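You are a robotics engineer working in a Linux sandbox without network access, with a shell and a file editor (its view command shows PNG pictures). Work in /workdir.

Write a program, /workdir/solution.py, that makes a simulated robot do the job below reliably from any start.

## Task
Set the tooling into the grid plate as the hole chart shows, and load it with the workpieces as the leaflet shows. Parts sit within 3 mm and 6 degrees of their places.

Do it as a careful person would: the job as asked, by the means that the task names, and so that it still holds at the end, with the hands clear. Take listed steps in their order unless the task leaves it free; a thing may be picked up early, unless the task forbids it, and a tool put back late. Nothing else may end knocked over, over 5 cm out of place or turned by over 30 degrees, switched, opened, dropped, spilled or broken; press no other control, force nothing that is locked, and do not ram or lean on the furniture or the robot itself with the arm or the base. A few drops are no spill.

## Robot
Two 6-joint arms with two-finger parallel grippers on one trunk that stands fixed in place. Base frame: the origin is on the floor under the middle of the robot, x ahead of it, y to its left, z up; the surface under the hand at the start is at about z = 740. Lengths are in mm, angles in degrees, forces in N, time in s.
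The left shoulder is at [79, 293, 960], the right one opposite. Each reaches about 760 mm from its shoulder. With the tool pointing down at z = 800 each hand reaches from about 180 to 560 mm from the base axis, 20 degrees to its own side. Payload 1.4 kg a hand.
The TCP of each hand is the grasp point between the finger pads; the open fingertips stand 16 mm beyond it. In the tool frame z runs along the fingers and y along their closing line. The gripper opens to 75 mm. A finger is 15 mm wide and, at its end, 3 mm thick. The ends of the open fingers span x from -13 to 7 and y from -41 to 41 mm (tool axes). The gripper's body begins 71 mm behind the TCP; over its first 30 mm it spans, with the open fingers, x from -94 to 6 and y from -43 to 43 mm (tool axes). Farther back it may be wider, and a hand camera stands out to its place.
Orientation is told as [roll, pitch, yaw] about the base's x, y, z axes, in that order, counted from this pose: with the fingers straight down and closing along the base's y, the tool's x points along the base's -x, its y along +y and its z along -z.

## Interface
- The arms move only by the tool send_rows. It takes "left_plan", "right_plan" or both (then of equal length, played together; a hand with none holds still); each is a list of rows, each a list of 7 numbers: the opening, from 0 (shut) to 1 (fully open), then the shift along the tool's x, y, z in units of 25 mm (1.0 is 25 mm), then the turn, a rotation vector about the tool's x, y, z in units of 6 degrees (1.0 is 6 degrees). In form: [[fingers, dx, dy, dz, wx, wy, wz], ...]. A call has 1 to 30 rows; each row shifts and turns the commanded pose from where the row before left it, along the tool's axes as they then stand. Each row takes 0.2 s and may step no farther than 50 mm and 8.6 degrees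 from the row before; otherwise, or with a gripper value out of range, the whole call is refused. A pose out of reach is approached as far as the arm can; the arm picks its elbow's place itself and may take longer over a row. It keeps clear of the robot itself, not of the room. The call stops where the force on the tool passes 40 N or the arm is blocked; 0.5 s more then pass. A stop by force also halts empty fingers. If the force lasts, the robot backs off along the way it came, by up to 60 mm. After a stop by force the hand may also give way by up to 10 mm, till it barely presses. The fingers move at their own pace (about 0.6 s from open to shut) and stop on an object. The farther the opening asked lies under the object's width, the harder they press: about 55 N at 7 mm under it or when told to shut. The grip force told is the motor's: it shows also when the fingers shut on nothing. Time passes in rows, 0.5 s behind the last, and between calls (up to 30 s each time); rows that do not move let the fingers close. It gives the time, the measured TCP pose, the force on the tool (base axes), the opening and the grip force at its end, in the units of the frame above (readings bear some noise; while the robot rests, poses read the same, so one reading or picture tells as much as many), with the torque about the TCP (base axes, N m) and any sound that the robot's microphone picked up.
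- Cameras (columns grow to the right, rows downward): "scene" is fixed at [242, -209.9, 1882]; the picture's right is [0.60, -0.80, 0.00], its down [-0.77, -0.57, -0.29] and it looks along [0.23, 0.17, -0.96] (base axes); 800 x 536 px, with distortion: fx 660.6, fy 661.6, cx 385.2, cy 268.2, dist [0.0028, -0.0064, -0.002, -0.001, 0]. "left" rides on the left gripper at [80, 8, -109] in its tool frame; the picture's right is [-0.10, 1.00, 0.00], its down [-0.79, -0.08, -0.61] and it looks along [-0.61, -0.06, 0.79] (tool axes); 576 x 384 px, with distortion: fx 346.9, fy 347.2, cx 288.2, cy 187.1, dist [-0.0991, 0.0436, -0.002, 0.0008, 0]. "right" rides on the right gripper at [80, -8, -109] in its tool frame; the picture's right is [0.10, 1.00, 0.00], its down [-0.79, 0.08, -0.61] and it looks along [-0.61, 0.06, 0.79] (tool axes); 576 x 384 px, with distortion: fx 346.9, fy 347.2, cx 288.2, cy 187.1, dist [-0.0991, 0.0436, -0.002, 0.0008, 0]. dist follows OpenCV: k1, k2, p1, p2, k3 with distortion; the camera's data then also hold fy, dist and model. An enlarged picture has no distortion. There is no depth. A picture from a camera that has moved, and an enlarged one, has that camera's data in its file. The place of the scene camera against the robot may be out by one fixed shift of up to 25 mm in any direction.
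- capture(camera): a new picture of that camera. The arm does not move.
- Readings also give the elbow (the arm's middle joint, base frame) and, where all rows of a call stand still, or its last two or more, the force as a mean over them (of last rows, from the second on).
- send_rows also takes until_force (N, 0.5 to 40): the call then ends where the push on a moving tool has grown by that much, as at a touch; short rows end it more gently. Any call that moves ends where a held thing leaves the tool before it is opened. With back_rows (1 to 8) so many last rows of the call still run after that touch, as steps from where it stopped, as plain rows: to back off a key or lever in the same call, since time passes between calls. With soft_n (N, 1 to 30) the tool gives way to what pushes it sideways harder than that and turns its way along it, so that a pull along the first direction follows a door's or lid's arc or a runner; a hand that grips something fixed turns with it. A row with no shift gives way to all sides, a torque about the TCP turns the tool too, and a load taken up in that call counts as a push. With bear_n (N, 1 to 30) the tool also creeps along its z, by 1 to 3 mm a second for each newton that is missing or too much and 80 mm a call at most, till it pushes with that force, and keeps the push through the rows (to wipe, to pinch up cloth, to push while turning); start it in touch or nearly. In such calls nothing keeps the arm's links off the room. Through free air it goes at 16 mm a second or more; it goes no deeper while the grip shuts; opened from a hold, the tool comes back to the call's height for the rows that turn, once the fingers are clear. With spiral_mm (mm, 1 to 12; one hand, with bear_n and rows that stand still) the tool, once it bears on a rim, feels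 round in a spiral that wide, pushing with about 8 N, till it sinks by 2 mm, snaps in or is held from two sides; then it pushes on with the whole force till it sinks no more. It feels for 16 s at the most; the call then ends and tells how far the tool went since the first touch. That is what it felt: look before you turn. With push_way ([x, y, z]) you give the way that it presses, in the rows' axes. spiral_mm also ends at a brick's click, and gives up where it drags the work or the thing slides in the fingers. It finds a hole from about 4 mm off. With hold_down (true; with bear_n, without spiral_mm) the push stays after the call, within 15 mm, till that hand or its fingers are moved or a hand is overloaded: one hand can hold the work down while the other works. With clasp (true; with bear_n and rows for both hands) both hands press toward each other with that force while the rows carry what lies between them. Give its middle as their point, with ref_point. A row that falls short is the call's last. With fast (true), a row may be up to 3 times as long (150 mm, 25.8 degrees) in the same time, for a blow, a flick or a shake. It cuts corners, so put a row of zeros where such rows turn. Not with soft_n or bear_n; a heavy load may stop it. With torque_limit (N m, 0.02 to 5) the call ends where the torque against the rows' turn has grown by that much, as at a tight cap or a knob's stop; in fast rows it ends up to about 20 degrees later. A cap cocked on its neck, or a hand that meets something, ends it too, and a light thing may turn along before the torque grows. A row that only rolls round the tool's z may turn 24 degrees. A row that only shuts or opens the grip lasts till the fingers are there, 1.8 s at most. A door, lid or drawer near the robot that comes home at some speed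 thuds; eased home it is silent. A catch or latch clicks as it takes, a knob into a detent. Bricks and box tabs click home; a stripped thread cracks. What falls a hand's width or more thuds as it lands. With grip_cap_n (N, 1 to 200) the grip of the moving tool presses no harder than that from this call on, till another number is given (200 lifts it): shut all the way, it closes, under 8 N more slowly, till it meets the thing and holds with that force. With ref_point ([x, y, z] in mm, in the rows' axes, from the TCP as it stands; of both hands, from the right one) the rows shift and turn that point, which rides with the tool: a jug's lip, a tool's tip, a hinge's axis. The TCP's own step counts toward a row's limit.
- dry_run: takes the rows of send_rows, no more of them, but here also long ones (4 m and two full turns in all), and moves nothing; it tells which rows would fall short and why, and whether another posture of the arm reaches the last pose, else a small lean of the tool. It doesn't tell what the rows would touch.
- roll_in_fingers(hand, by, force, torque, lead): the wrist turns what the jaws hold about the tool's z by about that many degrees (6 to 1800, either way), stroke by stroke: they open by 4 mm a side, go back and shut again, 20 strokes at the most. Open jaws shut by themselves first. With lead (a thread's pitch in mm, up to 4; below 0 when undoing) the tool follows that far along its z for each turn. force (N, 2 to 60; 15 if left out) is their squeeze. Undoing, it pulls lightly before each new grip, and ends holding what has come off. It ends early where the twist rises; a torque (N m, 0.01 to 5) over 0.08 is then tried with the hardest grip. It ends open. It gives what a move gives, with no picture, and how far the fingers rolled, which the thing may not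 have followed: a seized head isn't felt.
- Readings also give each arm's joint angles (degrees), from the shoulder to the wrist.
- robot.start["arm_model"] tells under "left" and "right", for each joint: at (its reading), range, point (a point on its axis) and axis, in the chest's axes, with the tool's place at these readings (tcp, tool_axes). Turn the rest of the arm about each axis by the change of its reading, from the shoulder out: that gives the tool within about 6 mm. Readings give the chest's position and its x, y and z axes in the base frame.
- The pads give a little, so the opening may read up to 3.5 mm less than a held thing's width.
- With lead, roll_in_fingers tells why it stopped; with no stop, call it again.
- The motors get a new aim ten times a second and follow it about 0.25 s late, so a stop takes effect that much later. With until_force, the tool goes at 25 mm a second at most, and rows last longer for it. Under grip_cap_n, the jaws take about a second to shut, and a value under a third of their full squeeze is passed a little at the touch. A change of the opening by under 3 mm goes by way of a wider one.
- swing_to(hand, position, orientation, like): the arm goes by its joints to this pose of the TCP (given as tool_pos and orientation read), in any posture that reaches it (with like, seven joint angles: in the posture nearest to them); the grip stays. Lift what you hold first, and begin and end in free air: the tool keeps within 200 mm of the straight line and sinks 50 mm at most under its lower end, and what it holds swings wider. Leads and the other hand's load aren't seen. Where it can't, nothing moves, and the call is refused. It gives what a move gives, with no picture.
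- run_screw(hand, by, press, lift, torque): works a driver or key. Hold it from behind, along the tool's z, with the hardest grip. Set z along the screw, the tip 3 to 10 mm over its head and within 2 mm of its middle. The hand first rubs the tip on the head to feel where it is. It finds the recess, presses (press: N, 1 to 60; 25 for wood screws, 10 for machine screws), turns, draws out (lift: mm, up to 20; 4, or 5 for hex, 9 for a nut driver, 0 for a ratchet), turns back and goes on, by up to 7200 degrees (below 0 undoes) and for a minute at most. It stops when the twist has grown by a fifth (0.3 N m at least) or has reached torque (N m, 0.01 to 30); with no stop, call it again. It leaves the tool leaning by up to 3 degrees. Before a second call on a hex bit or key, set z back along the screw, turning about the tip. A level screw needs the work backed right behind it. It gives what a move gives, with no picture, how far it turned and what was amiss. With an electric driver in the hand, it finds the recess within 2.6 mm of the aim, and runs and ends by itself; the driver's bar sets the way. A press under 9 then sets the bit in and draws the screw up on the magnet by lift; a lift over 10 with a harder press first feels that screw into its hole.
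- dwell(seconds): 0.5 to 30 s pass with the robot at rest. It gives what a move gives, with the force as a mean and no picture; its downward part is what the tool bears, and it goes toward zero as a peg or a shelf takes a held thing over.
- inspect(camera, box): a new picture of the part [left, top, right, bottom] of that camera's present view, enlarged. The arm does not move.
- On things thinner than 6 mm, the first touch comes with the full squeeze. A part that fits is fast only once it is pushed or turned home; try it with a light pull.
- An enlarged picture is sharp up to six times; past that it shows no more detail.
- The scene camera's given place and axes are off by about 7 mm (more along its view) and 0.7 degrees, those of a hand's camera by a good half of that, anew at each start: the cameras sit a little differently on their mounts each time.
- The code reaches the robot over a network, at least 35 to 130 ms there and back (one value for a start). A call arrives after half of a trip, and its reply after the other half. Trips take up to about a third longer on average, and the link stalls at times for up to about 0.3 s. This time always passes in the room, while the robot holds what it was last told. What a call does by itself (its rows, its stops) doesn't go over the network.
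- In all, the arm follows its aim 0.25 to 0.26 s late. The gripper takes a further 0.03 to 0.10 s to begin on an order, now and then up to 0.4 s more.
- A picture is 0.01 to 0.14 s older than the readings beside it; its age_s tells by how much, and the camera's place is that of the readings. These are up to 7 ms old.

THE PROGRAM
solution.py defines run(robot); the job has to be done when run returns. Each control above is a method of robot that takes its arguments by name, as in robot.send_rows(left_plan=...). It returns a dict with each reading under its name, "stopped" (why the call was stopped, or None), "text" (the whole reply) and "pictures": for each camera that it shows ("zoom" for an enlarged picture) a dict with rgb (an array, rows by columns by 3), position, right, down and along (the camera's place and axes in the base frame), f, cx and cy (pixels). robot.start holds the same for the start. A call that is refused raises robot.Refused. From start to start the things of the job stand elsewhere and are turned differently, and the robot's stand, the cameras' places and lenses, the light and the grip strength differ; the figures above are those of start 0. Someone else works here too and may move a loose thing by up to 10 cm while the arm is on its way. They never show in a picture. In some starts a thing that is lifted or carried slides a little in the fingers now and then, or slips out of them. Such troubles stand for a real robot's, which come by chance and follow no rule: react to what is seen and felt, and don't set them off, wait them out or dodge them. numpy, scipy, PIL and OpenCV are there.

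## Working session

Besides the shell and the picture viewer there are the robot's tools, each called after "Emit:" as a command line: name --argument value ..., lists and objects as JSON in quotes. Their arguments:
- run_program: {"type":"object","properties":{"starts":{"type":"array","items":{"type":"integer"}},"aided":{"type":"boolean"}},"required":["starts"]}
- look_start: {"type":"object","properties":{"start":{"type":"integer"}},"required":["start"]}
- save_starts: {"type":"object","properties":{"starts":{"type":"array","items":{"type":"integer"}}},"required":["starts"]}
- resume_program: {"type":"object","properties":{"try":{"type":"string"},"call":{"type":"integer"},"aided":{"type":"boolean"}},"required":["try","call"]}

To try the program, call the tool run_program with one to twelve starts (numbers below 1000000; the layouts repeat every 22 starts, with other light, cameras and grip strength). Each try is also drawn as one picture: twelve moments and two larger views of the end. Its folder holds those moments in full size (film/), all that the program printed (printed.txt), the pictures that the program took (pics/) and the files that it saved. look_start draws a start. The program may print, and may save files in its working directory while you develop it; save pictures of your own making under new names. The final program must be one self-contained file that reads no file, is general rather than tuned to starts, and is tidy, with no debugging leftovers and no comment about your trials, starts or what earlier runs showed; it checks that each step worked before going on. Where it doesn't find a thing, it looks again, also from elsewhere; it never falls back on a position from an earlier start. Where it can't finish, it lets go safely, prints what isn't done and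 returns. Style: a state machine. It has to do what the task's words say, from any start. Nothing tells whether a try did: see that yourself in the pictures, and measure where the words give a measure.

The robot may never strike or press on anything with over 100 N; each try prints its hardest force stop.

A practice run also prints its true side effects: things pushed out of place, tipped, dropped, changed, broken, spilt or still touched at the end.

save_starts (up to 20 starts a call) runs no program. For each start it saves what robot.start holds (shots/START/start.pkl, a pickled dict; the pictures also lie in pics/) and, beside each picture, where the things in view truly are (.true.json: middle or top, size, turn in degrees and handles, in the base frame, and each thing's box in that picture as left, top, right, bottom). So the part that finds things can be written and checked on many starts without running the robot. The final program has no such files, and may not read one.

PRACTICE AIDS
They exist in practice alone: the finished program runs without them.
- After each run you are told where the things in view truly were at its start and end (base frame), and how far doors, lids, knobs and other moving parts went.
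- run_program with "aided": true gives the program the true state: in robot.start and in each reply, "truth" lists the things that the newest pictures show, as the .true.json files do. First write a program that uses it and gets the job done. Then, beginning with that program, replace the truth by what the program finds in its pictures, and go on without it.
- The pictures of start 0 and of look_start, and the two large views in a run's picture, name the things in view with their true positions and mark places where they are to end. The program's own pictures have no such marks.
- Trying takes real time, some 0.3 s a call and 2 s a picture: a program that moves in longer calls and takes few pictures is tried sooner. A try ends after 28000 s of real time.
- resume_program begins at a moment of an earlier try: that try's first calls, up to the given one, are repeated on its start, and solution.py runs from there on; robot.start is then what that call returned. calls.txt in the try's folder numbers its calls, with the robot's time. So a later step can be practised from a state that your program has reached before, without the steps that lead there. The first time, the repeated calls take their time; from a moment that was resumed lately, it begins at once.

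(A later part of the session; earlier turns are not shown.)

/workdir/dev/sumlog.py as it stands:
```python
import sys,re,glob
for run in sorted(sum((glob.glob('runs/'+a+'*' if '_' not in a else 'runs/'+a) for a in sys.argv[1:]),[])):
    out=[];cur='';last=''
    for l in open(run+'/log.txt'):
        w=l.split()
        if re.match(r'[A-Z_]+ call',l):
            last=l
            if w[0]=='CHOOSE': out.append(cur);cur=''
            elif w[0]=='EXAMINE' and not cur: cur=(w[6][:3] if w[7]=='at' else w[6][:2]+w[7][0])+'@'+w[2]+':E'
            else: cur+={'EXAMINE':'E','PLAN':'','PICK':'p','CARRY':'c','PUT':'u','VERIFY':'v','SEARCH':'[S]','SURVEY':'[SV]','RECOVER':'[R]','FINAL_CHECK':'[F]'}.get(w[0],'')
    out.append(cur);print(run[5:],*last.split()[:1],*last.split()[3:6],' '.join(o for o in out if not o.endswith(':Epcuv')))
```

Emit:
run_program --starts '[292,314,336,271,272,273,274,275,276]' --aided true

```text
start 292: the program ran to its end; ended at 1325 s after 802 calls; force stops 0; side effects: none; picture: runs/032_start292/film.png
truly, at the start (base frame, mm): vee block middle [312.0, 273.0, 758.0], turned -154.0 degrees; vee block middle [618.0, 555.0, 758.0], turned -128.0 degrees; stepped shaft middle [309.0, -106.0, 752.0], turned -162.0 degrees; support stud middle [334.0, 111.0, 756.0], turned 32.0 degrees; support stud middle [330.0, 440.0, 756.0], turned 84.0 degrees; support stud middle [376.0, 191.0, 756.0], turned -105.0 degrees; support stud middle [668.0, 77.0, 756.0], turned 156.0 degrees; blank nameplate middle [539.0, -226.0, 761.0], turned -93.0 degrees; ring mandrel middle [671.0, 375.0, 757.0], turned 13.0 degrees; brass bearing ring middle [648.0, -82.0, 756.0], turned -120.0 degrees; ring mandrel middle [644.0, 433.0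, 755.0], turned 79.0 degrees; black bearing ring middle [398.0, 98.0, 747.0], turned 103.0 degrees; knob nest middle [482.0, 294.0, 759.0], turned -90.0 degrees; green knob middle [420.0, -73.0, 752.0], turned -89.0 degrees; blue knob middle [481.0, -329.0, 752.0], turned 172.0 degrees; orange knob middle [591.0, -351.0, 750.0], turned -140.0 degrees
truly, at the end (base frame, mm): vee block middle [580.0, 170.0, 770.0], turned -90.0 degrees; vee block middle [580.0, 95.0, 770.0], turned -90.0 degrees; stepped shaft middle [580.0, 132.0, 785.0], turned 90.0 degrees; support stud middle [505.0, 95.0, 768.0], turned 45.0 degrees; support stud middle [505.0, 170.0, 768.0], turned 141.0 degrees; support stud middle [480.0, 170.0, 768.0], turned -91.0 degrees; support stud middle [480.0, 95.0, 768.0], turned 139.0 degrees; blank nameplate middle [491.0, 134.0, 779.0], turned 90.0 degrees; ring mandrel middle [580.0, -30.0, 769.0], turned -18.0 degrees; brass bearing ring middle [554.0, 45.0, 781.0], turned -113.0 degrees; ring mandrel middle [555.0, 45.0, 769.0], turned 26.0 degrees; black bearing ring middle [580.0, -30.0, 781.0], turned 120.0 degrees; knob nest middle [480.0, 7.0, 764.0], turned -90.0 degrees; green knob middle [479.0, 42.0, 779.0], turned 177.0 degrees; blue knob middle [480.0, 8.0, 779.0], turned -62.0 degrees; orange knob middle [479.0, -28.0, 779.0], turned -94.0 degrees
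All parts are in place.

start 314: the program ran to its end; ended at 1225 s after 758 calls; force stops 0; side effects: none; picture: runs/032_start314/film.png
truly, at the start (base frame, mm): vee block middle [312.0, 273.0, 758.0], turned -154.0 degrees; vee block middle [618.0, 555.0, 758.0], turned -128.0 degrees; stepped shaft middle [309.0, -106.0, 752.0], turned -162.0 degrees; support stud middle [334.0, 111.0, 756.0], turned 32.0 degrees; support stud middle [330.0, 440.0, 756.0], turned 84.0 degrees; support stud middle [376.0, 191.0, 756.0], turned -105.0 degrees; support stud middle [668.0, 77.0, 756.0], turned 156.0 degrees; blank nameplate middle [539.0, -226.0, 761.0], turned -93.0 degrees; ring mandrel middle [671.0, 375.0, 757.0], turned 13.0 degrees; brass bearing ring middle [648.0, -82.0, 756.0], turned -120.0 degrees; ring mandrel middle [644.0, 433.0, 755.0], turned 79.0 degrees; black bearing ring middle [398.0, 98.0, 747.0], turned 103.0 degrees; knob nest middle [482.0, 294.0, 759.0], turned -90.0 degrees; green knob middle [420.0, -73.0, 752.0], turned -89.0 degrees; blue knob middle [481.0, -329.0, 752.0], turned 172.0 degrees; orange knob middle [591.0, -351.0, 750.0], turned -140.0 degrees
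truly, at the end (base frame, mm): vee block middle [580.0, 170.0, 770.0], turned -90.0 degrees; vee block middle [580.0, 95.0, 770.0], turned 90.0 degrees; stepped shaft middle [580.0, 133.0, 785.0], turned 90.0 degrees; support stud middle [480.0, 170.0, 768.0], turned 52.0 degrees; support stud middle [505.0, 95.0, 768.0], turned 36.0 degrees; support stud middle [505.0, 170.0, 768.0], turned -1.0 degrees; support stud middle [480.0, 95.0, 768.0], turned 123.0 degrees; blank nameplate middle [492.0, 131.0, 779.0], turned -90.0 degrees; ring mandrel middle [580.0, -30.0, 769.0], turned -17.0 degrees; brass bearing ring middle [554.0, 45.0, 781.0], turned -121.0 degrees; ring mandrel middle [555.0, 45.0, 769.0], turned 25.0 degrees; black bearing ring middle [580.0, -31.0, 781.0], turned 102.0 degrees; knob nest middle [480.0, 7.0, 764.0], turned 90.0 degrees; green knob middle [479.0, 43.0, 779.0], turned 175.0 degrees; blue knob middle [479.0, 8.0, 779.0], turned -61.0 degrees; orange knob middle [479.0, -28.0, 779.0], turned -97.0 degrees
All parts are in place.

start 336: the program ran to its end; ended at 1303 s after 826 calls; force stops 0; side effects: none; picture: runs/032_start336/film.png
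truly, at the start (base frame, mm): vee block middle [312.0, 273.0, 758.0], turned -154.0 degrees; vee block middle [618.0, 555.0, 758.0], turned -128.0 degrees; stepped shaft middle [309.0, -106.0, 752.0], turned -162.0 degrees; support stud middle [334.0, 111.0, 756.0], turned 32.0 degrees; support stud middle [330.0, 440.0, 756.0], turned 84.0 degrees; support stud middle [376.0, 191.0, 756.0], turned -105.0 degrees; support stud middle [668.0, 77.0, 756.0], turned 156.0 degrees; blank nameplate middle [539.0, -226.0, 761.0], turned -93.0 degrees; ring mandrel middle [671.0, 375.0, 757.0], turned 13.0 degrees; brass bearing ring middle [648.0, -82.0, 756.0], turned -120.0 degrees; ring mandrel middle [644.0, 433.0, 755.0], turned 79.0 degrees; black bearing ring middle [398.0, 98.0, 747.0], turned 103.0 degrees; knob nest middle [482.0, 294.0, 759.0], turned -90.0 degrees; green knob middle [420.0, -73.0, 752.0], turned -89.0 degrees; blue knob middle [481.0, -329.0, 752.0], turned 172.0 degrees; orange knob middle [591.0, -351.0, 750.0], turned -140.0 degrees
truly, at the end (base frame, mm): vee block middle [580.0, 170.0, 770.0], turned -90.0 degrees; vee block middle [580.0, 95.0, 770.0], turned 90.0 degrees; stepped shaft middle [580.0, 133.0, 785.0], turned 90.0 degrees; support stud middle [480.0, 170.0, 768.0], turned 56.0 degrees; support stud middle [505.0, 95.0, 768.0], turned 54.0 degrees; support stud middle [505.0, 170.0, 768.0], turned -13.0 degrees; support stud middle [480.0, 95.0, 768.0], turned 144.0 degrees; blank nameplate middle [493.0, 133.0, 779.0], turned -90.0 degrees; ring mandrel middle [580.0, -30.0, 769.0], turned -21.0 degrees; brass bearing ring middle [555.0, 45.0, 781.0], turned -109.0 degrees; ring mandrel middle [555.0, 45.0, 769.0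], turned 26.0 degrees; black bearing ring middle [580.0, -31.0, 781.0], turned 44.0 degrees; knob nest middle [480.0, 8.0, 764.0], turned -90.0 degrees; green knob middle [480.0, 43.0, 779.0], turned 169.0 degrees; blue knob middle [480.0, 8.0, 779.0], turned -29.0 degrees; orange knob middle [479.0, -28.0, 779.0], turned -98.0 degrees
All parts are in place.

start 271: the program ran to its end; ended at 1135 s after 717 calls; force stops 0; side effects: none; picture: runs/032_start271/film.png
truly, at the start (base frame, mm): vee block middle [303.0, 213.0, 758.0], turned 145.0 degrees; vee block middle [655.0, 127.0, 750.0], turned 144.0 degrees; stepped shaft middle [630.0, -595.0, 752.0], turned 64.0 degrees; support stud middle [658.0, 247.0, 756.0], turned 65.0 degrees; support stud middle [393.0, 270.0, 756.0], turned 178.0 degrees; support stud middle [457.0, 301.0, 756.0], turned -167.0 degrees; support stud middle [397.0, 142.0, 756.0], turned -144.0 degrees; blank nameplate middle [530.0, -442.0, 761.0], turned -90.0 degrees; ring mandrel middle [389.0, -139.0, 757.0], turned -23.0 degrees; brass bearing ring middle [661.0, -387.0, 747.0], turned 3.0 degrees; ring mandrel middle [647.0, -101.0, 757.0], turned 115.0 degrees; black bearing ring middle [453.0, -443.0, 759.0], turned -173.0 degrees; knob nest middle [317.0, -66.0, 752.0], turned -93.0 degrees; green knob middle [397.0, -521.0, 750.0], turned -176.0 degrees; blue knob middle [516.0, -537.0, 750.0], turned -55.0 degrees; orange knob middle [371.0, -351.0, 750.0], turned 104.0 degrees
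truly, at the end (base frame, mm): vee block middle [580.0, -30.0, 770.0], turned 90.0 degrees; vee block middle [580.0, -105.0, 770.0], turned 90.0 degrees; stepped shaft middle [580.0, -68.0, 785.0], turned 90.0 degrees; support stud middle [480.0, -105.0, 768.0], turned 25.0 degrees; support stud middle [505.0, -30.0, 768.0], turned 156.0 degrees; support stud middle [480.0, -30.0, 768.0], turned 158.0 degrees; support stud middle [505.0, -105.0, 768.0], turned -164.0 degrees; blank nameplate middle [493.0, -68.0, 779.0], turned 90.0 degrees; ring mandrel middle [580.0, -230.0, 769.0], turned 32.0 degrees; brass bearing ring middle [554.0, -155.0, 781.0], turned 33.0 degrees; ring mandrel middle [555.0, -155.0, 769.0], turned 118.0 degrees; black bearing ring middle [579.0, -230.0, 781.0], turned -75.0 degrees; knob nest middle [480.0, -192.0, 764.0], turned -90.0 degrees; green knob middle [479.0, -157.0, 779.0], turned -56.0 degrees; blue knob middle [479.0, -192.0, 779.0], turned 26.0 degrees; orange knob middle [479.0, -227.0, 779.0], turned 152.0 degrees
All parts are in place.

start 272: the program ran to its end; ended at 112 s after 130 calls; force stops 0; side effects: none; picture: runs/032_start272/film.png
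truly, at the start (base frame, mm): vee block middle [578.0, 358.0, 758.0], turned 141.0 degrees; vee block middle [456.0, 145.0, 750.0], turned -53.0 degrees; stepped shaft middle [706.0, -190.0, 752.0], turned -85.0 degrees; support stud middle [721.0, 321.0, 756.0], turned -120.0 degrees; support stud middle [704.0, 1.0, 756.0], turned 107.0 degrees; support stud middle [715.0, -81.0, 756.0], turned 153.0 degrees; support stud middle [320.0, 147.0, 756.0], turned 145.0 degrees; blank nameplate middle [586.0, -434.0, 761.0], turned -89.0 degrees; ring mandrel middle [563.0, 272.0, 755.0], turned 132.0 degrees; brass bearing ring middle [425.0, -309.0, 747.0], turned 91.0 degrees; ring mandrel middle [407.0, -182.0, 757.0], turned 160.0 degrees; black bearing ring middle [508.0, -358.0, 759.0], turned -34.0 degrees; knob nest middle [555.0, 96.0, 759.0], turned -90.0 degrees; green knob middle [454.0, -241.0, 750.0], turned -106.0 degrees; blue knob middle [520.0, -555.0, 750.0], turned -96.0 degrees; orange knob middle [499.0, -439.0, 762.0], turned -75.0 degrees
truly, at the end (base frame, mm): vee block middle [578.0, 358.0, 758.0], turned 141.0 degrees; vee block middle [456.0, 145.0, 750.0], turned -53.0 degrees; stepped shaft middle [706.0, -190.0, 752.0], turned -85.0 degrees; support stud middle [721.0, 321.0, 756.0], turned -120.0 degrees; support stud middle [704.0, 1.0, 756.0], turned 107.0 degrees; support stud middle [715.0, -81.0, 756.0], turned 153.0 degrees; support stud middle [320.0, 147.0, 756.0], turned 145.0 degrees; blank nameplate middle [586.0, -434.0, 761.0], turned -89.0 degrees; ring mandrel middle [563.0, 272.0, 755.0], turned 132.0 degrees; brass bearing ring middle [425.0, -309.0, 747.0], turned 91.0 degrees; ring mandrel middle [407.0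, -182.0, 757.0], turned 160.0 degrees; black bearing ring middle [508.0, -358.0, 759.0], turned -34.0 degrees; knob nest middle [555.0, 96.0, 759.0], turned -90.0 degrees; green knob middle [454.0, -241.0, 750.0], turned -106.0 degrees; blue knob middle [520.0, -555.0, 750.0], turned -96.0 degrees; orange knob middle [499.0, -439.0, 762.0], turned -75.0 degrees
Not done: vee block at A5-A7, vee block at D5-D7, stud at A3, stud at D3, stud at A2, stud at D2, mandrel at J6, mandrel at F5, knob nest at F2-J2, shaft at A6-D6, nameplate at A2-D3, black ring at J6, brass ring at F5, green knob at F2-J2, blue knob at F2-J2, orange knob at F2-J2

start 273: the program ran to its end; ended at 1305 s after 783 calls; force stops 0; side effects: none; picture: runs/032_start273/film.png
truly, at the start (base frame, mm): vee block middle [373.0, 217.0, 758.0], turned -65.0 degrees; vee block middle [725.0, 40.0, 758.0], turned 29.0 degrees; stepped shaft middle [626.0, -520.0, 752.0], turned -172.0 degrees; support stud middle [498.0, 375.0, 756.0], turned -45.0 degrees; support stud middle [568.0, 345.0, 746.0], turned 179.0 degrees; support stud middle [454.0, 157.0, 756.0], turned -15.0 degrees; support stud middle [350.0, -51.0, 756.0], turned -31.0 degrees; blank nameplate middle [573.0, -422.0, 761.0], turned -85.0 degrees; ring mandrel middle [675.0, 384.0, 757.0], turned -48.0 degrees; brass bearing ring middle [536.0, -303.0, 759.0], turned -25.0 degrees; ring mandrel middle [468.0, -161.0, 757.0], turned -87.0 degrees; black bearing ring middle [487.0, -526.0, 747.0], turned -76.0 degrees; knob nest middle [505.0, 66.0, 752.0], turned 0.0 degrees; green knob middle [427.0, -238.0, 750.0], turned 80.0 degrees; blue knob middle [704.0, -338.0, 750.0], turned -109.0 degrees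; orange knob middle [715.0, -472.0, 750.0], turned -10.0 degrees
truly, at the end (base frame, mm): vee block middle [630.0, -55.0, 770.0], turned -90.0 degrees; vee block middle [630.0, 20.0, 770.0], turned 90.0 degrees; stepped shaft middle [630.0, -19.0, 785.0], turned -90.0 degrees; support stud middle [530.0, 20.0, 768.0], turned -80.0 degrees; support stud middle [530.0, -55.0, 768.0], turned 54.0 degrees; support stud middle [555.0, -55.0, 768.0], turned -10.0 degrees; support stud middle [555.0, 20.0, 768.0], turned -35.0 degrees; blank nameplate middle [543.0, -17.0, 779.0], turned 89.0 degrees; ring mandrel middle [605.0, -105.0, 769.0], turned -100.0 degrees; brass bearing ring middle [604.0, -105.0, 781.0], turned -46.0 degrees; ring mandrel middle [630.0, -180.0, 769.0], turned -94.0 degrees; black bearing ring middle [629.0, -181.0, 781.0], turned 13.0 degrees; knob nest middle [530.0, -143.0, 764.0], turned 90.0 degrees; green knob middle [529.0, -108.0, 779.0], turned -163.0 degrees; blue knob middle [530.0, -143.0, 779.0], turned -96.0 degrees; orange knob middle [529.0, -178.0, 779.0], turned 25.0 degrees
All parts are in place.

start 274: the program ran to its end; ended at 1053 s after 657 calls; force stops 0; side effects: none; picture: runs/032_start274/film.png
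truly, at the start (base frame, mm): vee block middle [470.0, 338.0, 758.0], turned 21.0 degrees; vee block middle [667.0, 15.0, 758.0], turned -172.0 degrees; stepped shaft middle [330.0, -358.0, 752.0], turned -146.0 degrees; support stud middle [335.0, 60.0, 756.0], turned 112.0 degrees; support stud middle [401.0, -35.0, 756.0], turned 174.0 degrees; support stud middle [627.0, 3.0, 756.0], turned -11.0 degrees; support stud middle [417.0, 298.0, 756.0], turned -64.0 degrees; blank nameplate middle [530.0, -442.0, 761.0], turned -90.0 degrees; ring mandrel middle [653.0, 232.0, 757.0], turned -132.0 degrees; brass bearing ring middle [405.0, -485.0, 747.0], turned 148.0 degrees; ring mandrel middle [297.0, -113.0, 757.0], turned 82.0 degrees; black bearing ring middle [379.0, -85.0, 747.0], turned -37.0 degrees; knob nest middle [250.0, 43.0, 752.0], turned -81.0 degrees; green knob middle [655.0, -369.0, 750.0], turned 49.0 degrees; blue knob middle [588.0, -529.0, 750.0], turned 53.0 degrees; orange knob middle [653.0, -561.0, 750.0], turned 143.0 degrees
truly, at the end (base frame, mm): vee block middle [580.0, -30.0, 770.0], turned 90.0 degrees; vee block middle [580.0, -105.0, 770.0], turned -90.0 degrees; stepped shaft middle [580.0, -69.0, 785.0], turned 90.0 degrees; support stud middle [505.0, -30.0, 768.0], turned 79.0 degrees; support stud middle [505.0, -105.0, 768.0], turned 148.0 degrees; support stud middle [480.0, -105.0, 768.0], turned 10.0 degrees; support stud middle [480.0, -30.0, 768.0], turned -100.0 degrees; blank nameplate middle [491.0, -69.0, 779.0], turned 90.0 degrees; ring mandrel middle [555.0, -155.0, 769.0], turned -127.0 degrees; brass bearing ring middle [554.0, -155.0, 781.0], turned 134.0 degrees; ring mandrel middle [580.0, -230.0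, 769.0], turned 48.0 degrees; black bearing ring middle [580.0, -230.0, 781.0], turned -70.0 degrees; knob nest middle [480.0, -193.0, 764.0], turned -90.0 degrees; green knob middle [480.0, -158.0, 779.0], turned 65.0 degrees; blue knob middle [479.0, -193.0, 779.0], turned 156.0 degrees; orange knob middle [479.0, -228.0, 779.0], turned -166.0 degrees
All parts are in place.

start 275: the program ran to its end; ended at 1529 s after 1166 calls; force stops 1, the hardest at 40 N; side effects: none; picture: runs/032_start275/film.png
truly, at the start (base frame, mm): vee block middle [471.0, 504.0, 758.0], turned -178.0 degrees; vee block middle [374.0, 444.0, 758.0], turned -51.0 degrees; stepped shaft middle [390.0, -56.0, 752.0], turned -124.0 degrees; support stud middle [539.0, 447.0, 756.0], turned -108.0 degrees; support stud middle [509.0, 456.0, 756.0], turned -177.0 degrees; support stud middle [335.0, 98.0, 756.0], turned -15.0 degrees; support stud middle [388.0, 59.0, 756.0], turned 20.0 degrees; blank nameplate middle [530.0, -292.0, 761.0], turned -90.0 degrees; ring mandrel middle [369.0, 300.0, 757.0], turned -131.0 degrees; brass bearing ring middle [625.0, -251.0, 759.0], turned 179.0 degrees; ring mandrel middle [662.0, 63.0, 757.0], turned 51.0 degrees; black bearing ring middle [570.0, -417.0, 747.0], turned -115.0 degrees; knob nest middle [354.0, 145.0, 752.0], turned 2.0 degrees; green knob middle [585.0, -116.0, 752.0], turned 0.0 degrees; blue knob middle [632.0, -399.0, 750.0], turned -46.0 degrees; orange knob middle [455.0, -153.0, 762.0], turned 58.0 degrees
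truly, at the end (base frame, mm): vee block middle [580.0, 45.0, 770.0], turned 90.0 degrees; vee block middle [580.0, 120.0, 770.0], turned -90.0 degrees; stepped shaft middle [580.0, 83.0, 785.0], turned -90.0 degrees; support stud middle [505.0, 45.0, 768.0], turned -169.0 degrees; support stud middle [480.0, 120.0, 768.0], turned 140.0 degrees; support stud middle [505.0, 120.0, 768.0], turned 12.0 degrees; support stud middle [480.0, 45.0, 768.0], turned 36.0 degrees; blank nameplate middle [492.0, 83.0, 779.0], turned -90.0 degrees; ring mandrel middle [580.0, -80.0, 769.0], turned -148.0 degrees; brass bearing ring middle [555.0, -6.0, 781.0], turned -156.0 degrees; ring mandrel middle [555.0, -5.0, 769.0], turned 52.0 degrees; black bearing ring middle [580.0, -81.0, 781.0], turned -67.0 degrees; knob nest middle [480.0, -43.0, 764.0], turned 90.0 degrees; green knob middle [480.0, -7.0, 779.0], turned -29.0 degrees; blue knob middle [480.0, -43.0, 779.0], turned -3.0 degrees; orange knob middle [479.0, -78.0, 779.0], turned -48.0 degrees
All parts are in place.

start 276: the program ran to its end; ended at 1389 s after 893 calls; force stops 0; side effects: none; picture: runs/032_start276/film.png
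truly, at the start (base frame, mm): vee block middle [660.0, 343.0, 758.0], turned 153.0 degrees; vee block middle [602.0, 540.0, 758.0], turned 36.0 degrees; stepped shaft middle [481.0, -364.0, 752.0], turned -12.0 degrees; support stud middle [305.0, 345.0, 756.0], turned -58.0 degrees; support stud middle [652.0, 163.0, 756.0], turned 169.0 degrees; support stud middle [507.0, 495.0, 756.0], turned -42.0 degrees; support stud middle [444.0, 202.0, 756.0], turned 87.0 degrees; blank nameplate middle [555.0, -223.0, 761.0], turned -83.0 degrees; ring mandrel middle [528.0, 554.0, 757.0], turned -45.0 degrees; brass bearing ring middle [654.0, -222.0, 759.0], turned 156.0 degrees; ring mandrel middle [375.0, 202.0, 757.0], turned 167.0 degrees; black bearing ring middle [459.0, -70.0, 758.0], turned -2.0 degrees; knob nest middle [353.0, 72.0, 752.0], turned 58.0 degrees; green knob middle [372.0, -79.0, 750.0], turned 131.0 degrees; blue knob middle [632.0, -168.0, 762.0], turned -139.0 degrees; orange knob middle [401.0, -193.0, 750.0], turned -10.0 degrees
truly, at the end (base frame, mm): vee block middle [580.0, 170.0, 770.0], turned -90.0 degrees; vee block middle [580.0, 95.0, 770.0], turned 90.0 degrees; stepped shaft middle [580.0, 131.0, 785.0], turned 90.0 degrees; support stud middle [505.0, 170.0, 768.0], turned 29.0 degrees; support stud middle [480.0, 170.0, 768.0], turned 170.0 degrees; support stud middle [480.0, 95.0, 768.0], turned 139.0 degrees; support stud middle [505.0, 95.0, 768.0], turned -34.0 degrees; blank nameplate middle [492.0, 132.0, 779.0], turned -90.0 degrees; ring mandrel middle [555.0, 45.0, 769.0], turned -158.0 degrees; brass bearing ring middle [554.0, 44.0, 781.0], turned -159.0 degrees; ring mandrel middle [580.0, -30.0, 769.0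], turned 144.0 degrees; black bearing ring middle [580.0, -31.0, 781.0], turned -71.0 degrees; knob nest middle [480.0, 7.0, 764.0], turned 90.0 degrees; green knob middle [480.0, 43.0, 779.0], turned 151.0 degrees; blue knob middle [480.0, 7.0, 779.0], turned -127.0 degrees; orange knob middle [479.0, -28.0, 779.0], turned -115.0 degrees
All parts are in place.
```

```bash
cd /workdir; python dev/sumlog.py 032; cat runs/032_start272/log.txt | cut -c1-200| head -20; cat src/c_view.py
```

```text
032_start271 FINISH t=1129 cpu=108 mem=318 [SV] veb@187:EpcuEpcuv blr@527:EpE[S] [F]
032_start272 FINISH t=107 cpu=3 mem=118 [R][R][R][R][R][R][R][R][R][R][R][R][R][R][R][R][R][R][R][R][R][R][R][R][R][R][R][R][R][R][R][R][R][R][R][R][R][R][R][R][R][R][R][R][R][R][R][R][R][R][R][R][R][R][R][R][R][R][R]
032_start273 FINISH t=1299 cpu=263 mem=492 [SV] veb@149:EpcuEpcuv veb@218:EpE[S] veb@261:EpcuEpcuEpcuv [F]
032_start274 FINISH t=1046 cpu=91 mem=338 [SV] [F]
032_start275 FINISH t=1522 cpu=153 mem=366 [SV][SV] veb@309:Epcu[R]cuv [SV] [SV] [SV] grk@1034:EpcuEpcuv [F]
032_start276 FINISH t=1382 cpu=215 mem=471 [SV] veb@158:EpcuEpcuv veb@212:Epc[R][S] veb@263:EpcuEpc[R][S] stu@399:E[S] stu@487:EpcuEpcuv man@570:E[S] [F]
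032_start292 FINISH t=1318 cpu=200 mem=455 [SV] veb@196:EpE[S] veb@232:EpcuEpcuv stu@373:EpEpcuv man@434:EpcuEpcuv nam@552:EpcuEpcuv brr@641:EpcuEpcuv [F]
032_start314 FINISH t=1218 cpu=182 mem=455 [SV] veb@190:EpcuEpcuv man@401:EpcuEpcuv brr@585:EpcuEpcuv [F]
032_start336 FINISH t=1297 cpu=200 mem=455 [SV] veb@196:EpcuEpcuv man@414:EpcuEpcuv brr@611:EpcuEpcuv blk@689:E[S] blk@719:EpcucuEpcuv [F]
FIND_PLATE call 0 t=0 cpu=1 mem=101 
CALIBRATE call 5 t=6 cpu=1 mem=108 
STOP ['calibrate', 'calibrate', 'argmax', '_wrapfunc'] attempt to get argmax of an empty sequence None
RECOVER call 11 t=16 cpu=2 mem=118 
CALIBRATE call 13 t=18 cpu=2 mem=118 
STOP ['calibrate', 'calibrate', 'argmax', '_wrapfunc'] attempt to get argmax of an empty sequence None
RECOVER call 13 t=18 cpu=2 mem=118 
CALIBRATE call 15 t=19 cpu=2 mem=118 
STOP ['calibrate', 'calibrate', 'argmax', '_wrapfunc'] attempt to get argmax of an empty sequence None
RECOVER call 15 t=19 cpu=2 mem=118 
CALIBRATE call 17 t=21 cpu=2 mem=118 
STOP ['calibrate', 'calibrate', 'argmax', '_wrapfunc'] attempt to get argmax of an empty sequence None
RECOVER call 17 t=21 cpu=2 mem=118 
CALIBRATE call 19 t=22 cpu=2 mem=118 
STOP ['calibrate', 'calibrate', 'argmax', '_wrapfunc'] attempt to get argmax of an empty sequence None
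RECOVER call 19 t=22 cpu=2 mem=118 
CALIBRATE call 21 t=24 cpu=2 mem=118 
STOP ['calibrate', 'calibrate', 'argmax', '_wrapfunc'] attempt to get argmax of an empty sequence None
RECOVER call 21 t=24 cpu=2 mem=118 
CALIBRATE call 23 t=26 cpu=2 mem=118 
from b_shapes import *  # dev
# --------------------------------------------------------------------- pictures


def reported_pose(picture):
    axes = np.array([picture["right"], picture["down"], picture["along"]]).T
    return pose(Rotation.from_matrix(axes).as_matrix(), picture["position"])


class View:
    """A picture without distortion, and the pose of the camera that took it."""

    def __init__(self, picture, camera, T):
        self.rgb = np.ascontiguousarray(picture["rgb"], np.uint8)
        self.f, self.middle = picture["f"], np.array([picture["cx"], picture["cy"]])
        self.size = np.array(self.rgb.shape[1::-1])
        self.camera, self.T = camera, T
        self.doubt, self.own_hand, self.levels = 1.0, [], [self.rgb]

    @property
    def eye(self):
        return self.T[:3, 3]

    def depth(self, points):
        return (points - self.eye) @ self.T[:3, 2]

    def project(self, points):
        local = (points - self.eye) @ self.T[:3, :3]
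        return self.middle + self.f * local[..., :2] / np.maximum(local[..., 2:], 1.0)

    def contains(self, pixels, border=2):
        return ((pixels >= border) & (pixels <= self.size - 1 - border)).all(-1)

    def rays(self, pixels):
        flat = (pixels - self.middle) / self.f
        return flat @ self.T[:3, :2].T + self.T[:3, 2]

    def at_height(self, pixels, z):
        rays = self.rays(pixels)
        return self.eye + rays * (z - self.eye[2]) / np.minimum(rays[..., 2:], -1e-3)

    def sample(self, pixels, blur=1.0):
        """Colours at a two-dimensional array of pixels, smoothed over about blur pixels."""
        level = int(np.clip(np.log2(blur) + 0.3, 0, 4))
        while len(self.levels) <= level:
            self.levels.append(cv2.pyrDown(self.levels[-1]))
        return cv2.remap(self.levels[level], (pixels / 2 ** level).astype(np.float32), None,
                         cv2.INTER_LINEAR, borderMode=cv2.BORDER_REPLICATE).astype(np.float32)


def dark_spots(view):
    """Middles (pixels) of the dark round spots that have the size of the plate's holes."""
    grey = cv2.GaussianBlur(view.rgb.astype(np.float32).mean(2), (0, 0), 0.7)
    light = grey / (1 + cv2.morphologyEx(grey, cv2.MORPH_CLOSE, np.ones((41, 41), np.uint8)))
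    count, labels, boxes, _ = cv2.connectedComponentsWithStats((light < 0.66).astype(np.uint8))
    spots = []
    for label, (x, y, w, h, area) in enumerate(boxes):
        if area < 6 or max(w, h) > 45 or not view.contains(np.array([[x, y], [x + w, y + h]])).all():
            continue
        window = np.s_[y - 2:y + h + 2, x - 2:x + w + 2]
        near = cv2.dilate((labels[window] == label).astype(np.uint8), np.ones((3, 3), np.uint8))
        m = cv2.moments(np.clip((0.82 - light[window]) / 0.25, 0, 1) * near)
        spread = np.array([[m["mu20"], m["mu11"]], [m["mu11"], m["mu02"]]]) / m["m00"]
        middle = np.array([m["m10"], m["m01"]]) / m["m00"] + [x - 2, y - 2]
        flat = view.at_height(middle + [[0, 0], [1, 0], [0, 1]], PLATE_TOP)[:, :2]
        scale = (flat[1:] - flat[0]).T
        across = 4 * np.sqrt(np.abs(np.linalg.eigvalsh(scale @ spread @ scale.T)))
        filled = m["m00"] / (4 * np.pi * np.sqrt(abs(np.linalg.det(spread))) + 1e-9)
        if filled > 0.88 and across[0] > 5.5 and across[1] < 13:
            spots.append(middle)
    return np.array(spots).reshape(-1, 2)


def largest_lattice(points):
    """The largest square lattice of the plate's pitch among points: {cell: index}."""
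    tree, best = cKDTree(points), {}
    around = np.array(list(itertools.product((-1, 0, 1), repeat=2)))
    for seed, point in enumerate(points):
        step = points[tree.query(point, 2)[1][-1] % len(points)] - point
        if seed in best.values() or not 0.75 < norm(step) / PITCH < 1.2:
            continue
        axes = rz((heading(step) + 45) % 90 - 45)[:2, :2] * PITCH
        gaps, nearest = tree.query(point + around @ axes.T)
        cells = {tuple(c): i for c, gap, i in zip(around, gaps, nearest) if gap < 8}
        for _ in range(9):
            if len(cells) < 7:
                break
            H = cv2.findHomography(np.array(list(cells), float), points[list(cells.values())])[0]
            if H is None:
                break
            wider = np.unique((np.array(list(cells))[:, None] + around).reshape(-1, 2), axis=0)
            gaps, nearest = tree.query(cv2.perspectiveTransform(wider[None].astype(float), H)[0])
            cells = {tuple(c): i for c, gap, i in zip(wider, gaps, nearest) if gap < 1.6}
        best = max(best, cells, key=len)
    return best


def pixel_motion(view, points, about):
    """How points move in the picture per unit of their twist about a given point."""
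    local = (points - view.eye) @ view.T[:3, :3]
    shift = view.T[:3, :2].T - local[:, :2, None] / local[:, 2, None, None] * view.T[:3, 2]
    shift = shift * view.f / local[:, 2, None, None]
    return np.concatenate([shift, np.radians(np.cross((points - about)[:, None], shift))], -1)


def locate_by_lattice(view, trusted):
    """Camera pose and its covariance from the plate's holes, or None.

    Which hole is which follows from the lattice's extent or, if the view's pose is
    trusted, from that pose.
    """
    spots = dark_spots(view)
    flat = view.at_height(spots, PLATE_TOP)[:, :2]
    cells = largest_lattice(flat) if len(spots) >= 20 else {}
    if len(cells) < 20:
        return None
    index, used = np.array(list(cells)), list(cells.values())
    if (np.ptp(index, axis=0) == [6, 8]).all():
        index = index - index.min(0) - [3, 4]
    else:
        offset = (flat[used] / PITCH - index).mean(0)
        index = index + np.round(offset)
        if not trusted or abs(offset - np.round(offset)).max() > 0.3 or (abs(index) > [3, 4]).any():
            return None
    holes = np.column_stack([index * PITCH, np.full(len(index), PLATE_TOP)])
    M = cv2.estimateAffinePartial2D(flat[used], index * PITCH, method=cv2.LMEDS)[0]
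    view.T = pose(rz(heading(M[:, 0])), [*M[:, 2], 0]) @ view.T
    upward = view.T[2, :3]
    for round_ in range(10):
        miss = spots[used] - view.project(holes)
        trust = 1 / (1 + (round_ > 4) * (norm(miss) / 0.3) ** 2)
        J = -(pixel_motion(view, holes, view.eye) * trust[:, None, None]).reshape(-1, 6)
        view.T = nudged(view.T, np.linalg.lstsq(J, (miss * trust[:, None]).ravel(), rcond=None)[0])
    if np.median(norm(miss)) > 0.5 or angle_between(upward, view.T[2, :3]) > 15:
        return None
    return view.T, np.linalg.inv(J.T @ J) * 0.15 ** 2


def plate_colour(view):
    between = np.column_stack(grid(np.arange(-1.5, 2) * PITCH, np.arange(-2.5, 3) * PITCH, PLATE_TOP))
    return np.median(view.sample(view.project(between)[None], 2)[0], 0)
```

View /workdir/runs/032_start272/film.png

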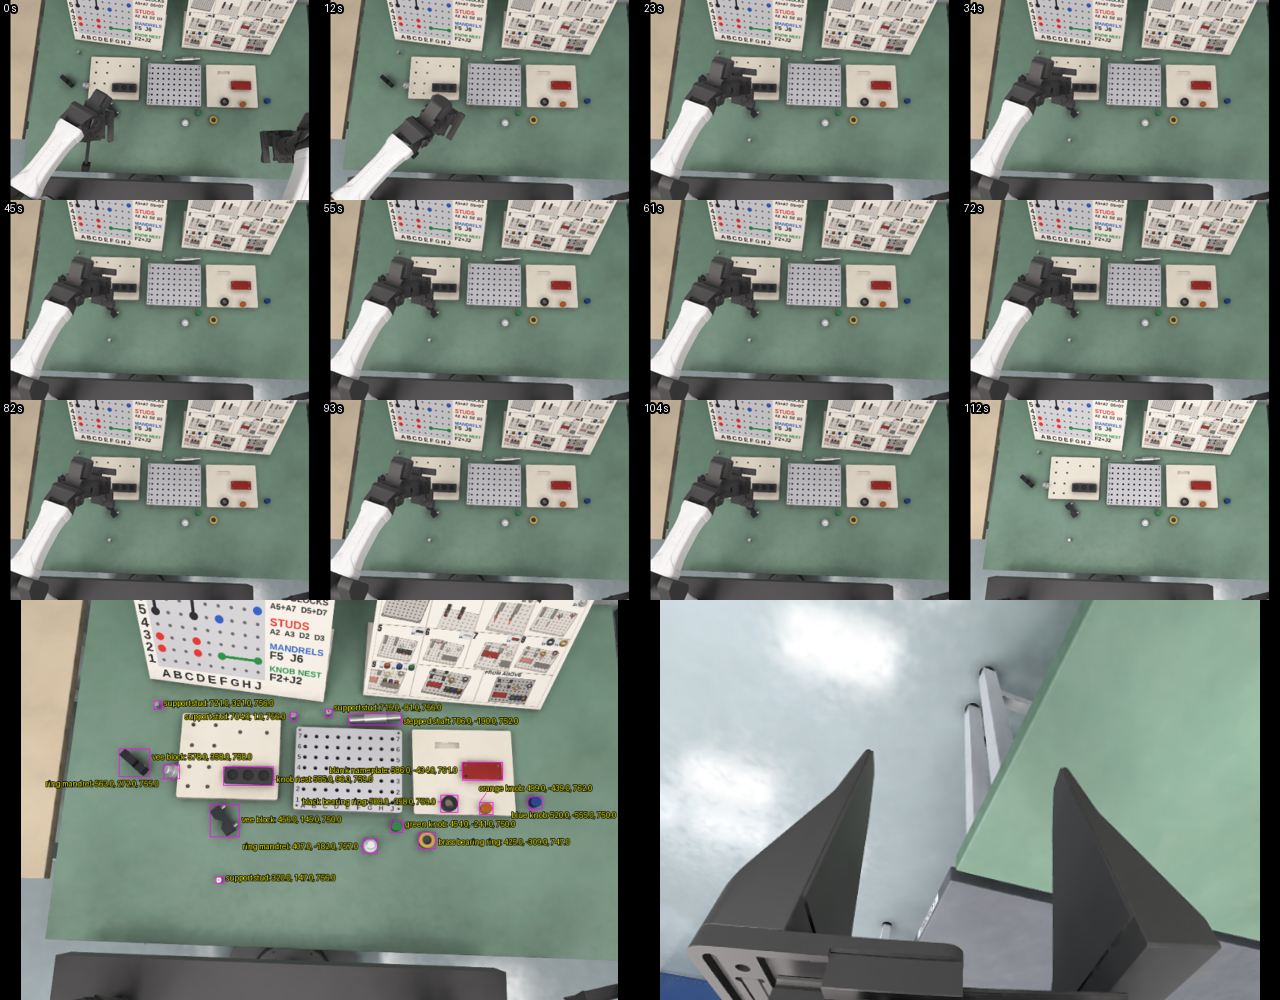

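```bash
cd /workdir && cat src/e_arm.py; sed -n 30,260p src/a_core.py; head -14 runs/032_start272/calls.txt | cut -c1-120
```

```text
from c_view import *  # dev
# ------------------------------------------------------------------------- arms

FULL_OPENING, TABLE_HEIGHT = 75.0, 740.0


class Stopped(Exception):
    """A move ended before its last row."""


class Arm:
    """One arm: its readings, its commanded pose and its moves through joint space."""

    FRICTION = np.array([0.3, 1.1, -0.8, 0.7, 0.65, 0.6])

    def __init__(self, rig, side):
        self.rig, self.side = rig, side
        self.sign = 1 if side == "left" else -1
        start = rig.robot.start
        self.origin = np.array(start["chest position"]) + [*start["arm_model"][side]["point"][0][:2], 0]
        self.q, self.slack, self.grip, self.load = None, np.zeros(6), FULL_OPENING, 0.0
        self.read(start)
        self.aim = self.reading
        mount = inverse(shifted(self.reading, self.origin)) @ reported_pose(start["pictures"][side])
        self.model = Calibration(pose(p=self.origin - TABLE_HEIGHT * EZ), mount)
        self.parked = np.array([80.0 * self.sign, 0, 20, -20, 0, 0])

    def read(self, reply):
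        """Take over the readings; joint angles and tool pose refine each other."""
        def value(name):
            return np.array(reply[f"{self.side}_{name}"], float)

        R = Rotation.from_euler("xyz", value("orientation"), degrees=True).as_matrix()
        q = np.delete(value("joint angles"), 2) - [0, 0, 90, 90, 90, 0]
        self.update(pose(R @ DOWN, value("tool_pos")), q * [-self.sign, 1, 1, 1, self.sign, self.sign], 1.0)
        self.opening, self.force = float(value("opening")), value("ft_force")

    def update(self, tool, q, trust):
        self.reading = shifted(tool, -self.origin)
        weight = np.repeat([0.4, 1, trust], [3, 3, 6])
        miss = np.concatenate([difference(self.reading, forward(q)), np.zeros(6)])
        q = q + np.linalg.lstsq(np.vstack([jacobian(q), np.eye(6)]) * weight[:, None], miss * weight,
                                rcond=None)[0]
        if self.q is not None:
            self.slack = np.clip(self.slack + self.q - q, -Calibration.PLAY, Calibration.PLAY)
        self.q = q

    @property
    def tool(self):
        return self.model.tool(self.q + self.slack)

    @property
    def drag(self):
        """How far each joint trails its command while it turns."""
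        return np.array([0.15, 0.27 + 0.048 * weight_torque(self.q)[1], 0.52, 0.78, 0.55, 0.5])

    @property
    def commanded(self):
        q = backward(self.aim)
        return q - strain(q, self.load * EZ)

    def play(self, postures, **options):
        """Command one posture after the other, a row each, with an allowance for the load (N)."""
        rows, postures = [], np.array(postures)
        for T in forward(postures + strain(postures, self.load * EZ)):
            step = inverse(self.aim) @ T
            shift, twist = step[:3, 3].round(1), turn_vector(step[:3, :3]).round(2)
            self.aim = self.aim @ pose(turn(twist), shift)
            rows.append([float(x) for x in (self.grip / FULL_OPENING, *shift / 25, *twist / 6)])
        for first in range(0, len(rows), 30):
            reply = self.rig.call("send_rows", **{f"{self.side}_plan": rows[first:first + 30]}, **options)
            if reply["stopped"] or "out of reach" in reply["text"]:
                self.aim = self.reading
                raise Stopped(reply["stopped"] or "out of reach")

    def steps(self, waypoints, speed=40.0):
        """Postures for rows that pass through the waypoints at speed mm a row."""
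        postures = [self.commanded]
        for q in waypoints:
            line = np.linspace(postures[-1], q, 13)
            T = forward(line)
            move = difference(T[1:], T[:-1]) * 12
            count = max(norm(move[:, :3]).max() / speed, norm(move[:, 3:]).max() / min(8, speed / 2), 1)
            postures += list(np.linspace(postures[-1], q, int(np.ceil(count)) + 1)[1:])
        return postures[1:]

    def move(self, *waypoints, speed=40.0):
        self.play(self.steps(waypoints, speed) + [waypoints[-1]])

    def anchor(self):
        """Set the commanded pose absolutely, which ends the drift of relative rows."""
        angles = Rotation.from_matrix(self.aim[:3, :3] @ DOWN).as_euler("xyz", degrees=True).round(1)
        position = (self.aim[:3, 3] + self.origin).round(1)
        try:
            self.rig.call("swing_to", hand=self.side, position=position.tolist(), orientation=angles.tolist())
        except self.rig.robot.Refused:
            return
        self.aim = pose(Rotation.from_euler("xyz", angles, degrees=True).as_matrix() @ DOWN,
                        position - self.origin)

    def set_grip(self, opening, **options):
        self.grip = float(np.clip(opening, 0, FULL_OPENING))
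        self.play([self.commanded], **options)


class Rig:
    """The robot's two arms and three cameras."""

    def __init__(self, robot):
        self.robot = robot
        self.arms = {side: Arm(self, side) for side in ("left", "right")}
        self.scene_camera = shifted(reported_pose(robot.start["pictures"]["scene"]), -TABLE_HEIGHT * EZ)

    def call(self, control, **arguments):
        reply = getattr(self.robot, control)(**arguments)
        for arm in self.arms.values():
            arm.read(reply)
        return reply

    def other(self, arm):
        return self.arms["right" if arm.side == "left" else "left"]

    def move_frame(self, T):
        self.scene_camera = T @ self.scene_camera
        for arm in self.arms.values():
            arm.model = Calibration(T @ arm.model.base, arm.model.mount)

    def camera_pose(self, camera):
        arm = self.arms.get(camera)
        return arm.tool @ arm.model.mount if arm else self.scene_camera

    def look(self, camera, points=None, margin=0.0):
        """A picture of the whole view, or one enlarged to the points with a margin (mm)."""
        whole = View(self.robot.start["pictures"][camera], camera, self.camera_pose(camera))
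        middle, half = whole.size / 2, whole.size / 2
        if points is not None:
            points = np.reshape(points, (-1, 3))
            pad = (margin * whole.f / np.maximum(whole.depth(points), 30))[:, None]
            low, high = (whole.project(points) - pad).min(0), (whole.project(points) + pad).max(0)
            half = half * np.clip(((high - low) / whole.size).max(), 1 / 6, 1)
            flat = ((low + high) / 2 - whole.middle) / whole.f
            bulge = self.robot.start["pictures"][camera]["dist"][0] * min(flat @ flat, 0.7)
            middle = np.clip(whole.middle + flat * whole.f * (1 + bulge), half, whole.size - half)
        return self.inspect(camera, np.ravel([middle - half, middle + half] / whole.size))

    def inspect(self, camera, shares):
        """An enlarged picture of a box that is given in shares of the whole view."""
        size = self.robot.start["pictures"][camera]["rgb"].shape[1::-1]
        box = np.round(np.multiply(shares, 2 * size)).astype(int).tolist()
        picture = self.robot.inspect(camera=camera, box=box)["pictures"]["zoom"]
        arm = self.arms.get(camera)
        if arm:
            arm.update(reported_pose(picture) @ inverse(arm.model.given_mount), arm.q, 0.1)
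        view = View(picture, camera, self.camera_pose(camera))
        view.own_hand = fingers_at(arm.tool, arm.opening + 0.6) if arm else []
        REC.note(view=view.T, tag=REC.tag, tool=arm and arm.tool, op=arm and arm.opening)  # dev
        return view


def looking_at(arm, target, azimuth, elevation, distance, lift=12.0, roll=0.0):
    """Tool poses whose camera sees target, lift degrees off its axis, away from the fingers."""
    R = rz(azimuth) @ ry(elevation)
    axes = R @ rx(roll) @ ry(-np.asarray(lift)) @ np.array([[0, 0, 1], [1, 0, 0], [0, 1, 0.0]])
    return pose(axes, target - R[..., 0] * np.asarray(distance)[..., None]) @ inverse(arm.model.mount)

def norm(v):
    return np.linalg.norm(v, axis=-1)


def axis_turn(axis, degrees):
    angle = np.radians(degrees)
    i, j = (axis + 1) % 3, (axis + 2) % 3
    R = np.zeros(np.shape(angle) + (3, 3))
    R[..., axis, axis] = 1
    R[..., i, i] = R[..., j, j] = np.cos(angle)
    R[..., j, i] = np.sin(angle)
    R[..., i, j] = -R[..., j, i]
    return R


def rx(degrees):
    return axis_turn(0, degrees)


def ry(degrees):
    return axis_turn(1, degrees)


def rz(degrees):
    return axis_turn(2, degrees)


def turn(vector):
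    """Rotation matrix of a rotation vector."""
    return Rotation.from_rotvec(np.array(vector, float), degrees=True).as_matrix()


def turn_vector(R):
    return Rotation.from_matrix(R).as_rotvec(degrees=True)


def angle_between(a, b):
    return np.degrees(np.arccos(np.clip(np.sum(unit(a) * unit(b), -1), -1, 1)))


def turn_onto(a, b):
    """The shortest rotation that takes direction a to direction b."""
    return turn(unit(np.cross(a, b) + 1e-9 * EX) * angle_between(a, b))


def heading(v):
    return np.degrees(np.arctan2(v[..., 1], v[..., 0]))


def pose(R=np.eye(3), p=(0, 0, 0)):
    p = np.asarray(p, float)
    T = np.zeros(np.broadcast_shapes(R.shape[:-2], p.shape[:-1]) + (4, 4))
    T[..., :3, :3], T[..., :3, 3], T[..., 3, 3] = R, p, 1
    return T


def inverse(T):
    R = np.swapaxes(T[..., :3, :3], -1, -2)
    return pose(R, -(R @ T[..., :3, 3:])[..., 0])


def apply(T, points):
    points = np.asarray(points, float)
    if points.ndim == 1:
        return T[..., :3, :3] @ points + T[..., :3, 3]
    return points @ np.swapaxes(T[..., :3, :3], -1, -2) + T[..., None, :3, 3]


def shifted(T, step):
    return pose(T[..., :3, :3], T[..., :3, 3] + step)


def nudged(T, twist):
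    """T shifted by twist[:3] and turned about its own origin by twist[3:]."""
    return pose(turn(twist[3:]) @ T[:3, :3], T[:3, 3] + twist[:3])


def difference(A, B):
    """The twist that takes pose B to pose A."""
    R = A[..., :3, :3] @ np.swapaxes(B[..., :3, :3], -1, -2)
    return np.concatenate([A[..., :3, 3] - B[..., :3, 3], turn_vector(R)], -1)


def grid(*values):
    """All combinations of the given values, one flat array for each argument."""
    return [a.ravel().astype(float) for a in np.meshgrid(*values, indexing="ij")]


# ------------------------------------------------------------------- kinematics
# An arm's frame lies on its first axis at shoulder height.  Its six angles are
# zero with the upper arm upright, the forearm ahead and the fingers down.

DOWN = np.diag([-1.0, 1.0, -1.0])
SHOULDER, UPPER_ARM = np.array([20.0, 0, 0]), np.array([0, 0, 264.0])
FOREARM, WRIST = np.array([245.0, 0, 60.05]), np.array([0, 0, -74.05])
HAND = np.array([-44.0, 0, -166.27])
LOWEST = np.array([-140, -80, -64, -174, -84, -114.0])
HIGHEST = np.array([140, 112, 80, -5, 84, 114.0])
STIFFNESS = np.radians([80, 75, 80, 12, 10, 10])


def chain(q):
    """Tool pose, and a point on each joint's axis with that axis, for angles q."""
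    R1 = rz(q[..., 0])
    R2 = R1 @ ry(q[..., 1])
    R3 = R2 @ ry(q[..., 2])
    R4 = R3 @ ry(q[..., 3])
    R5 = R4 @ rx(q[..., 4])
    R6 = R5 @ rz(q[..., 5])
    shoulder = R1 @ SHOULDER
    elbow = shoulder + R2 @ UPPER_ARM
    wrist = elbow + R3 @ FOREARM
    hand = wrist + R4 @ WRIST
    points = np.stack([0 * hand, shoulder, elbow, wrist, hand, hand], -2)
    axes = np.stack([R1[..., 2], R1[..., 1], R1[..., 1], R1[..., 1], R4[..., 0], R5[..., 2]], -2)
    return pose(R6 @ DOWN, hand + R6 @ HAND), points, axes


def forward(q):
    return chain(q)[0]


def jacobian(q, at=None):
    """Twist of the tool (or of the point at, riding on it) per degree of each joint."""
    T, points, axes = chain(q)
    at = T[:3, 3] if at is None else at
    return np.vstack([np.radians(np.cross(axes, at - points)).T, axes.T])


def backward(T):
    """Joint angles for tool poses; a pose that is too far gives a straight elbow."""
    R = T[..., :3, :3] @ DOWN
    hand = T[..., :3, 3] - R @ HAND
    q1 = heading(hand)
    R = rz(-q1) @ R
    pitch = np.degrees(np.arctan2(R[..., 0, 2], R[..., 2, 2]))
    q5 = np.degrees(np.arcsin(np.clip(-R[..., 1, 2], -1, 1)))
    q6 = np.degrees(np.arctan2(R[..., 1, 0], R[..., 1, 1]))
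    wrist = (rz(-q1) @ hand[..., None])[..., 0] - ry(pitch) @ WRIST - SHOULDER
    a, b = norm(UPPER_ARM), norm(FOREARM)
    bend = np.arccos(np.clip((norm(wrist) ** 2 - a * a - b * b) / (2 * a * b), -1, 1))
    q2 = np.degrees(np.arctan2(wrist[..., 0], wrist[..., 2])
                    - np.arctan2(b * np.sin(bend), a + b * np.cos(bend)))
    q3 = np.degrees(bend - np.arctan2(FOREARM[0], FOREARM[2]))
    return np.stack([q1, q2, q3, pitch - q2 - q3, q5, q6], -1)


def joint_room(q):
    """Degrees left to the nearest joint limit."""
    return np.minimum(q - LOWEST, HIGHEST - q).min(-1)


def weight_torque(q):
    """Rough torque (N m) of the arm's own weight about each joint."""
    T, p, axes = chain(q)
    masses = [(1.5, (p[..., 1, :] + p[..., 2, :]) / 2), (1.0, (p[..., 2, :] + p[..., 3, :]) / 2),
              (0.5, (p[..., 3, :] + p[..., 4, :]) / 2), (0.4, apply(T, [-44, 0, -131])),
              (0.7, apply(T, [-44, 0, -90]))]
    torque = np.zeros(q.shape)
    for last, (mass, at) in enumerate(masses, 2):
        lever = at[..., None, :] - p
        moment = lever[..., 0] * axes[..., 1] - lever[..., 1] * axes[..., 0]
        torque[..., :last] += 9.81e-3 * mass * moment[..., :last]
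    return torque


def strain(q, force, point=(0, 0, 0)):
    """How far beyond q the soft joints are commanded to push with a force (N) at a point of the tool."""
    T, points, axes = chain(q)
    levers = np.cross(axes, apply(T, point)[..., None, :] - points) / 1000
    return (levers @ force[..., None])[..., 0] / STIFFNESS


class Calibration:
    """Where a hand and its camera truly are, given the angles that the motors read."""

    PLAY = np.array([0.15, 0.03, 0.0, 0.0, 0.09, 0.05])
    SAG = np.array([0, 0.04, 0.03, 0.3, 0.6, 0])
    WOBBLE = np.array([0.04, 0.025, 0.025, 0.03, 0.04, 0.03])
    # Expected size of each error: base pose, joint zeros, sag, camera mount.
    SPREAD = np.array([30, 30, 15, 1, 1.5, 3, 1, 2, 2, 3, 3, 3,
                       1e-3, 0.03, 0.03, 0.1, 0.2, 1e-3, 3, 3, 4, 0.3, 0.3, 0.3])

    def __init__(self, base, mount):
        self.given_base, self.given_mount = base, mount
        self.samples = []
        self.use(np.zeros(len(self.SPREAD)))

    def use(self, errors):
        self.errors = errors
        self.base = nudged(self.given_base, errors[:6])
        self.zeros, self.sag = errors[6:12], self.SAG + errors[12:18]
        self.mount = nudged(self.given_mount, errors[18:])

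    def bent(self, q):
        return self.zeros + self.sag * weight_torque(q)

    def tool(self, q):
        return self.base @ forward(q + self.bent(q))

    def angles(self, T):
        q = backward(inverse(self.base) @ T)
        return q - self.bent(q - self.zeros)

    def camera_spread(self, q, wobble):
        """Covariance of the camera's pose where each joint may be off by wobble."""
        J = jacobian(q, (forward(q) @ self.mount)[:3, 3]) * wobble
        J = np.kron(np.eye(2), self.base[:3, :3]) @ J
        return J @ J.T + np.diag([0.1] * 3 + [0.015] * 3) ** 2

    def learn(self, q, camera, covariance):
        """Add a camera pose measured on the plate and fit the errors anew."""
        spread = covariance + self.camera_spread(q, self.WOBBLE)
        self.samples.append((q, camera, np.linalg.inv(np.linalg.cholesky(spread))))
        angles, cameras, whiten = map(np.array, zip(*self.samples))

        def misfit(errors):
            self.use(errors)
            return (whiten @ difference(self.tool(angles) @ self.mount, cameras)[..., None])[..., 0]

        errors = self.errors
        for round_ in range(3):
            r = misfit(errors)
            trust = 1 / np.sqrt(1 + min(round_, 1) * (norm(r)[:, None] / 6) ** 2)
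            J = np.stack([((misfit(errors + 1e-3 * step) - r) * trust).ravel() * 1e3
                          for step in np.diag(self.SPREAD)], 1)
            pull = J.T @ (r * trust).ravel() + errors / self.SPREAD
            errors = errors - self.SPREAD * np.linalg.solve(J.T @ J + np.eye(len(errors)), pull)
        return norm(misfit(errors))
1 3.8 s send_rows
2 6.5 s send_rows
3 6.6 s inspect
4 6.7 s inspect
5 6.8 s inspect
6 12.1 s send_rows
7 12.1 s inspect
8 13.8 s send_rows
9 13.9 s inspect
10 16.2 s send_rows
11 16.3 s inspect
12 17.1 s swing_to
13 17.9 s swing_to
14 18.6 s swing_to
```

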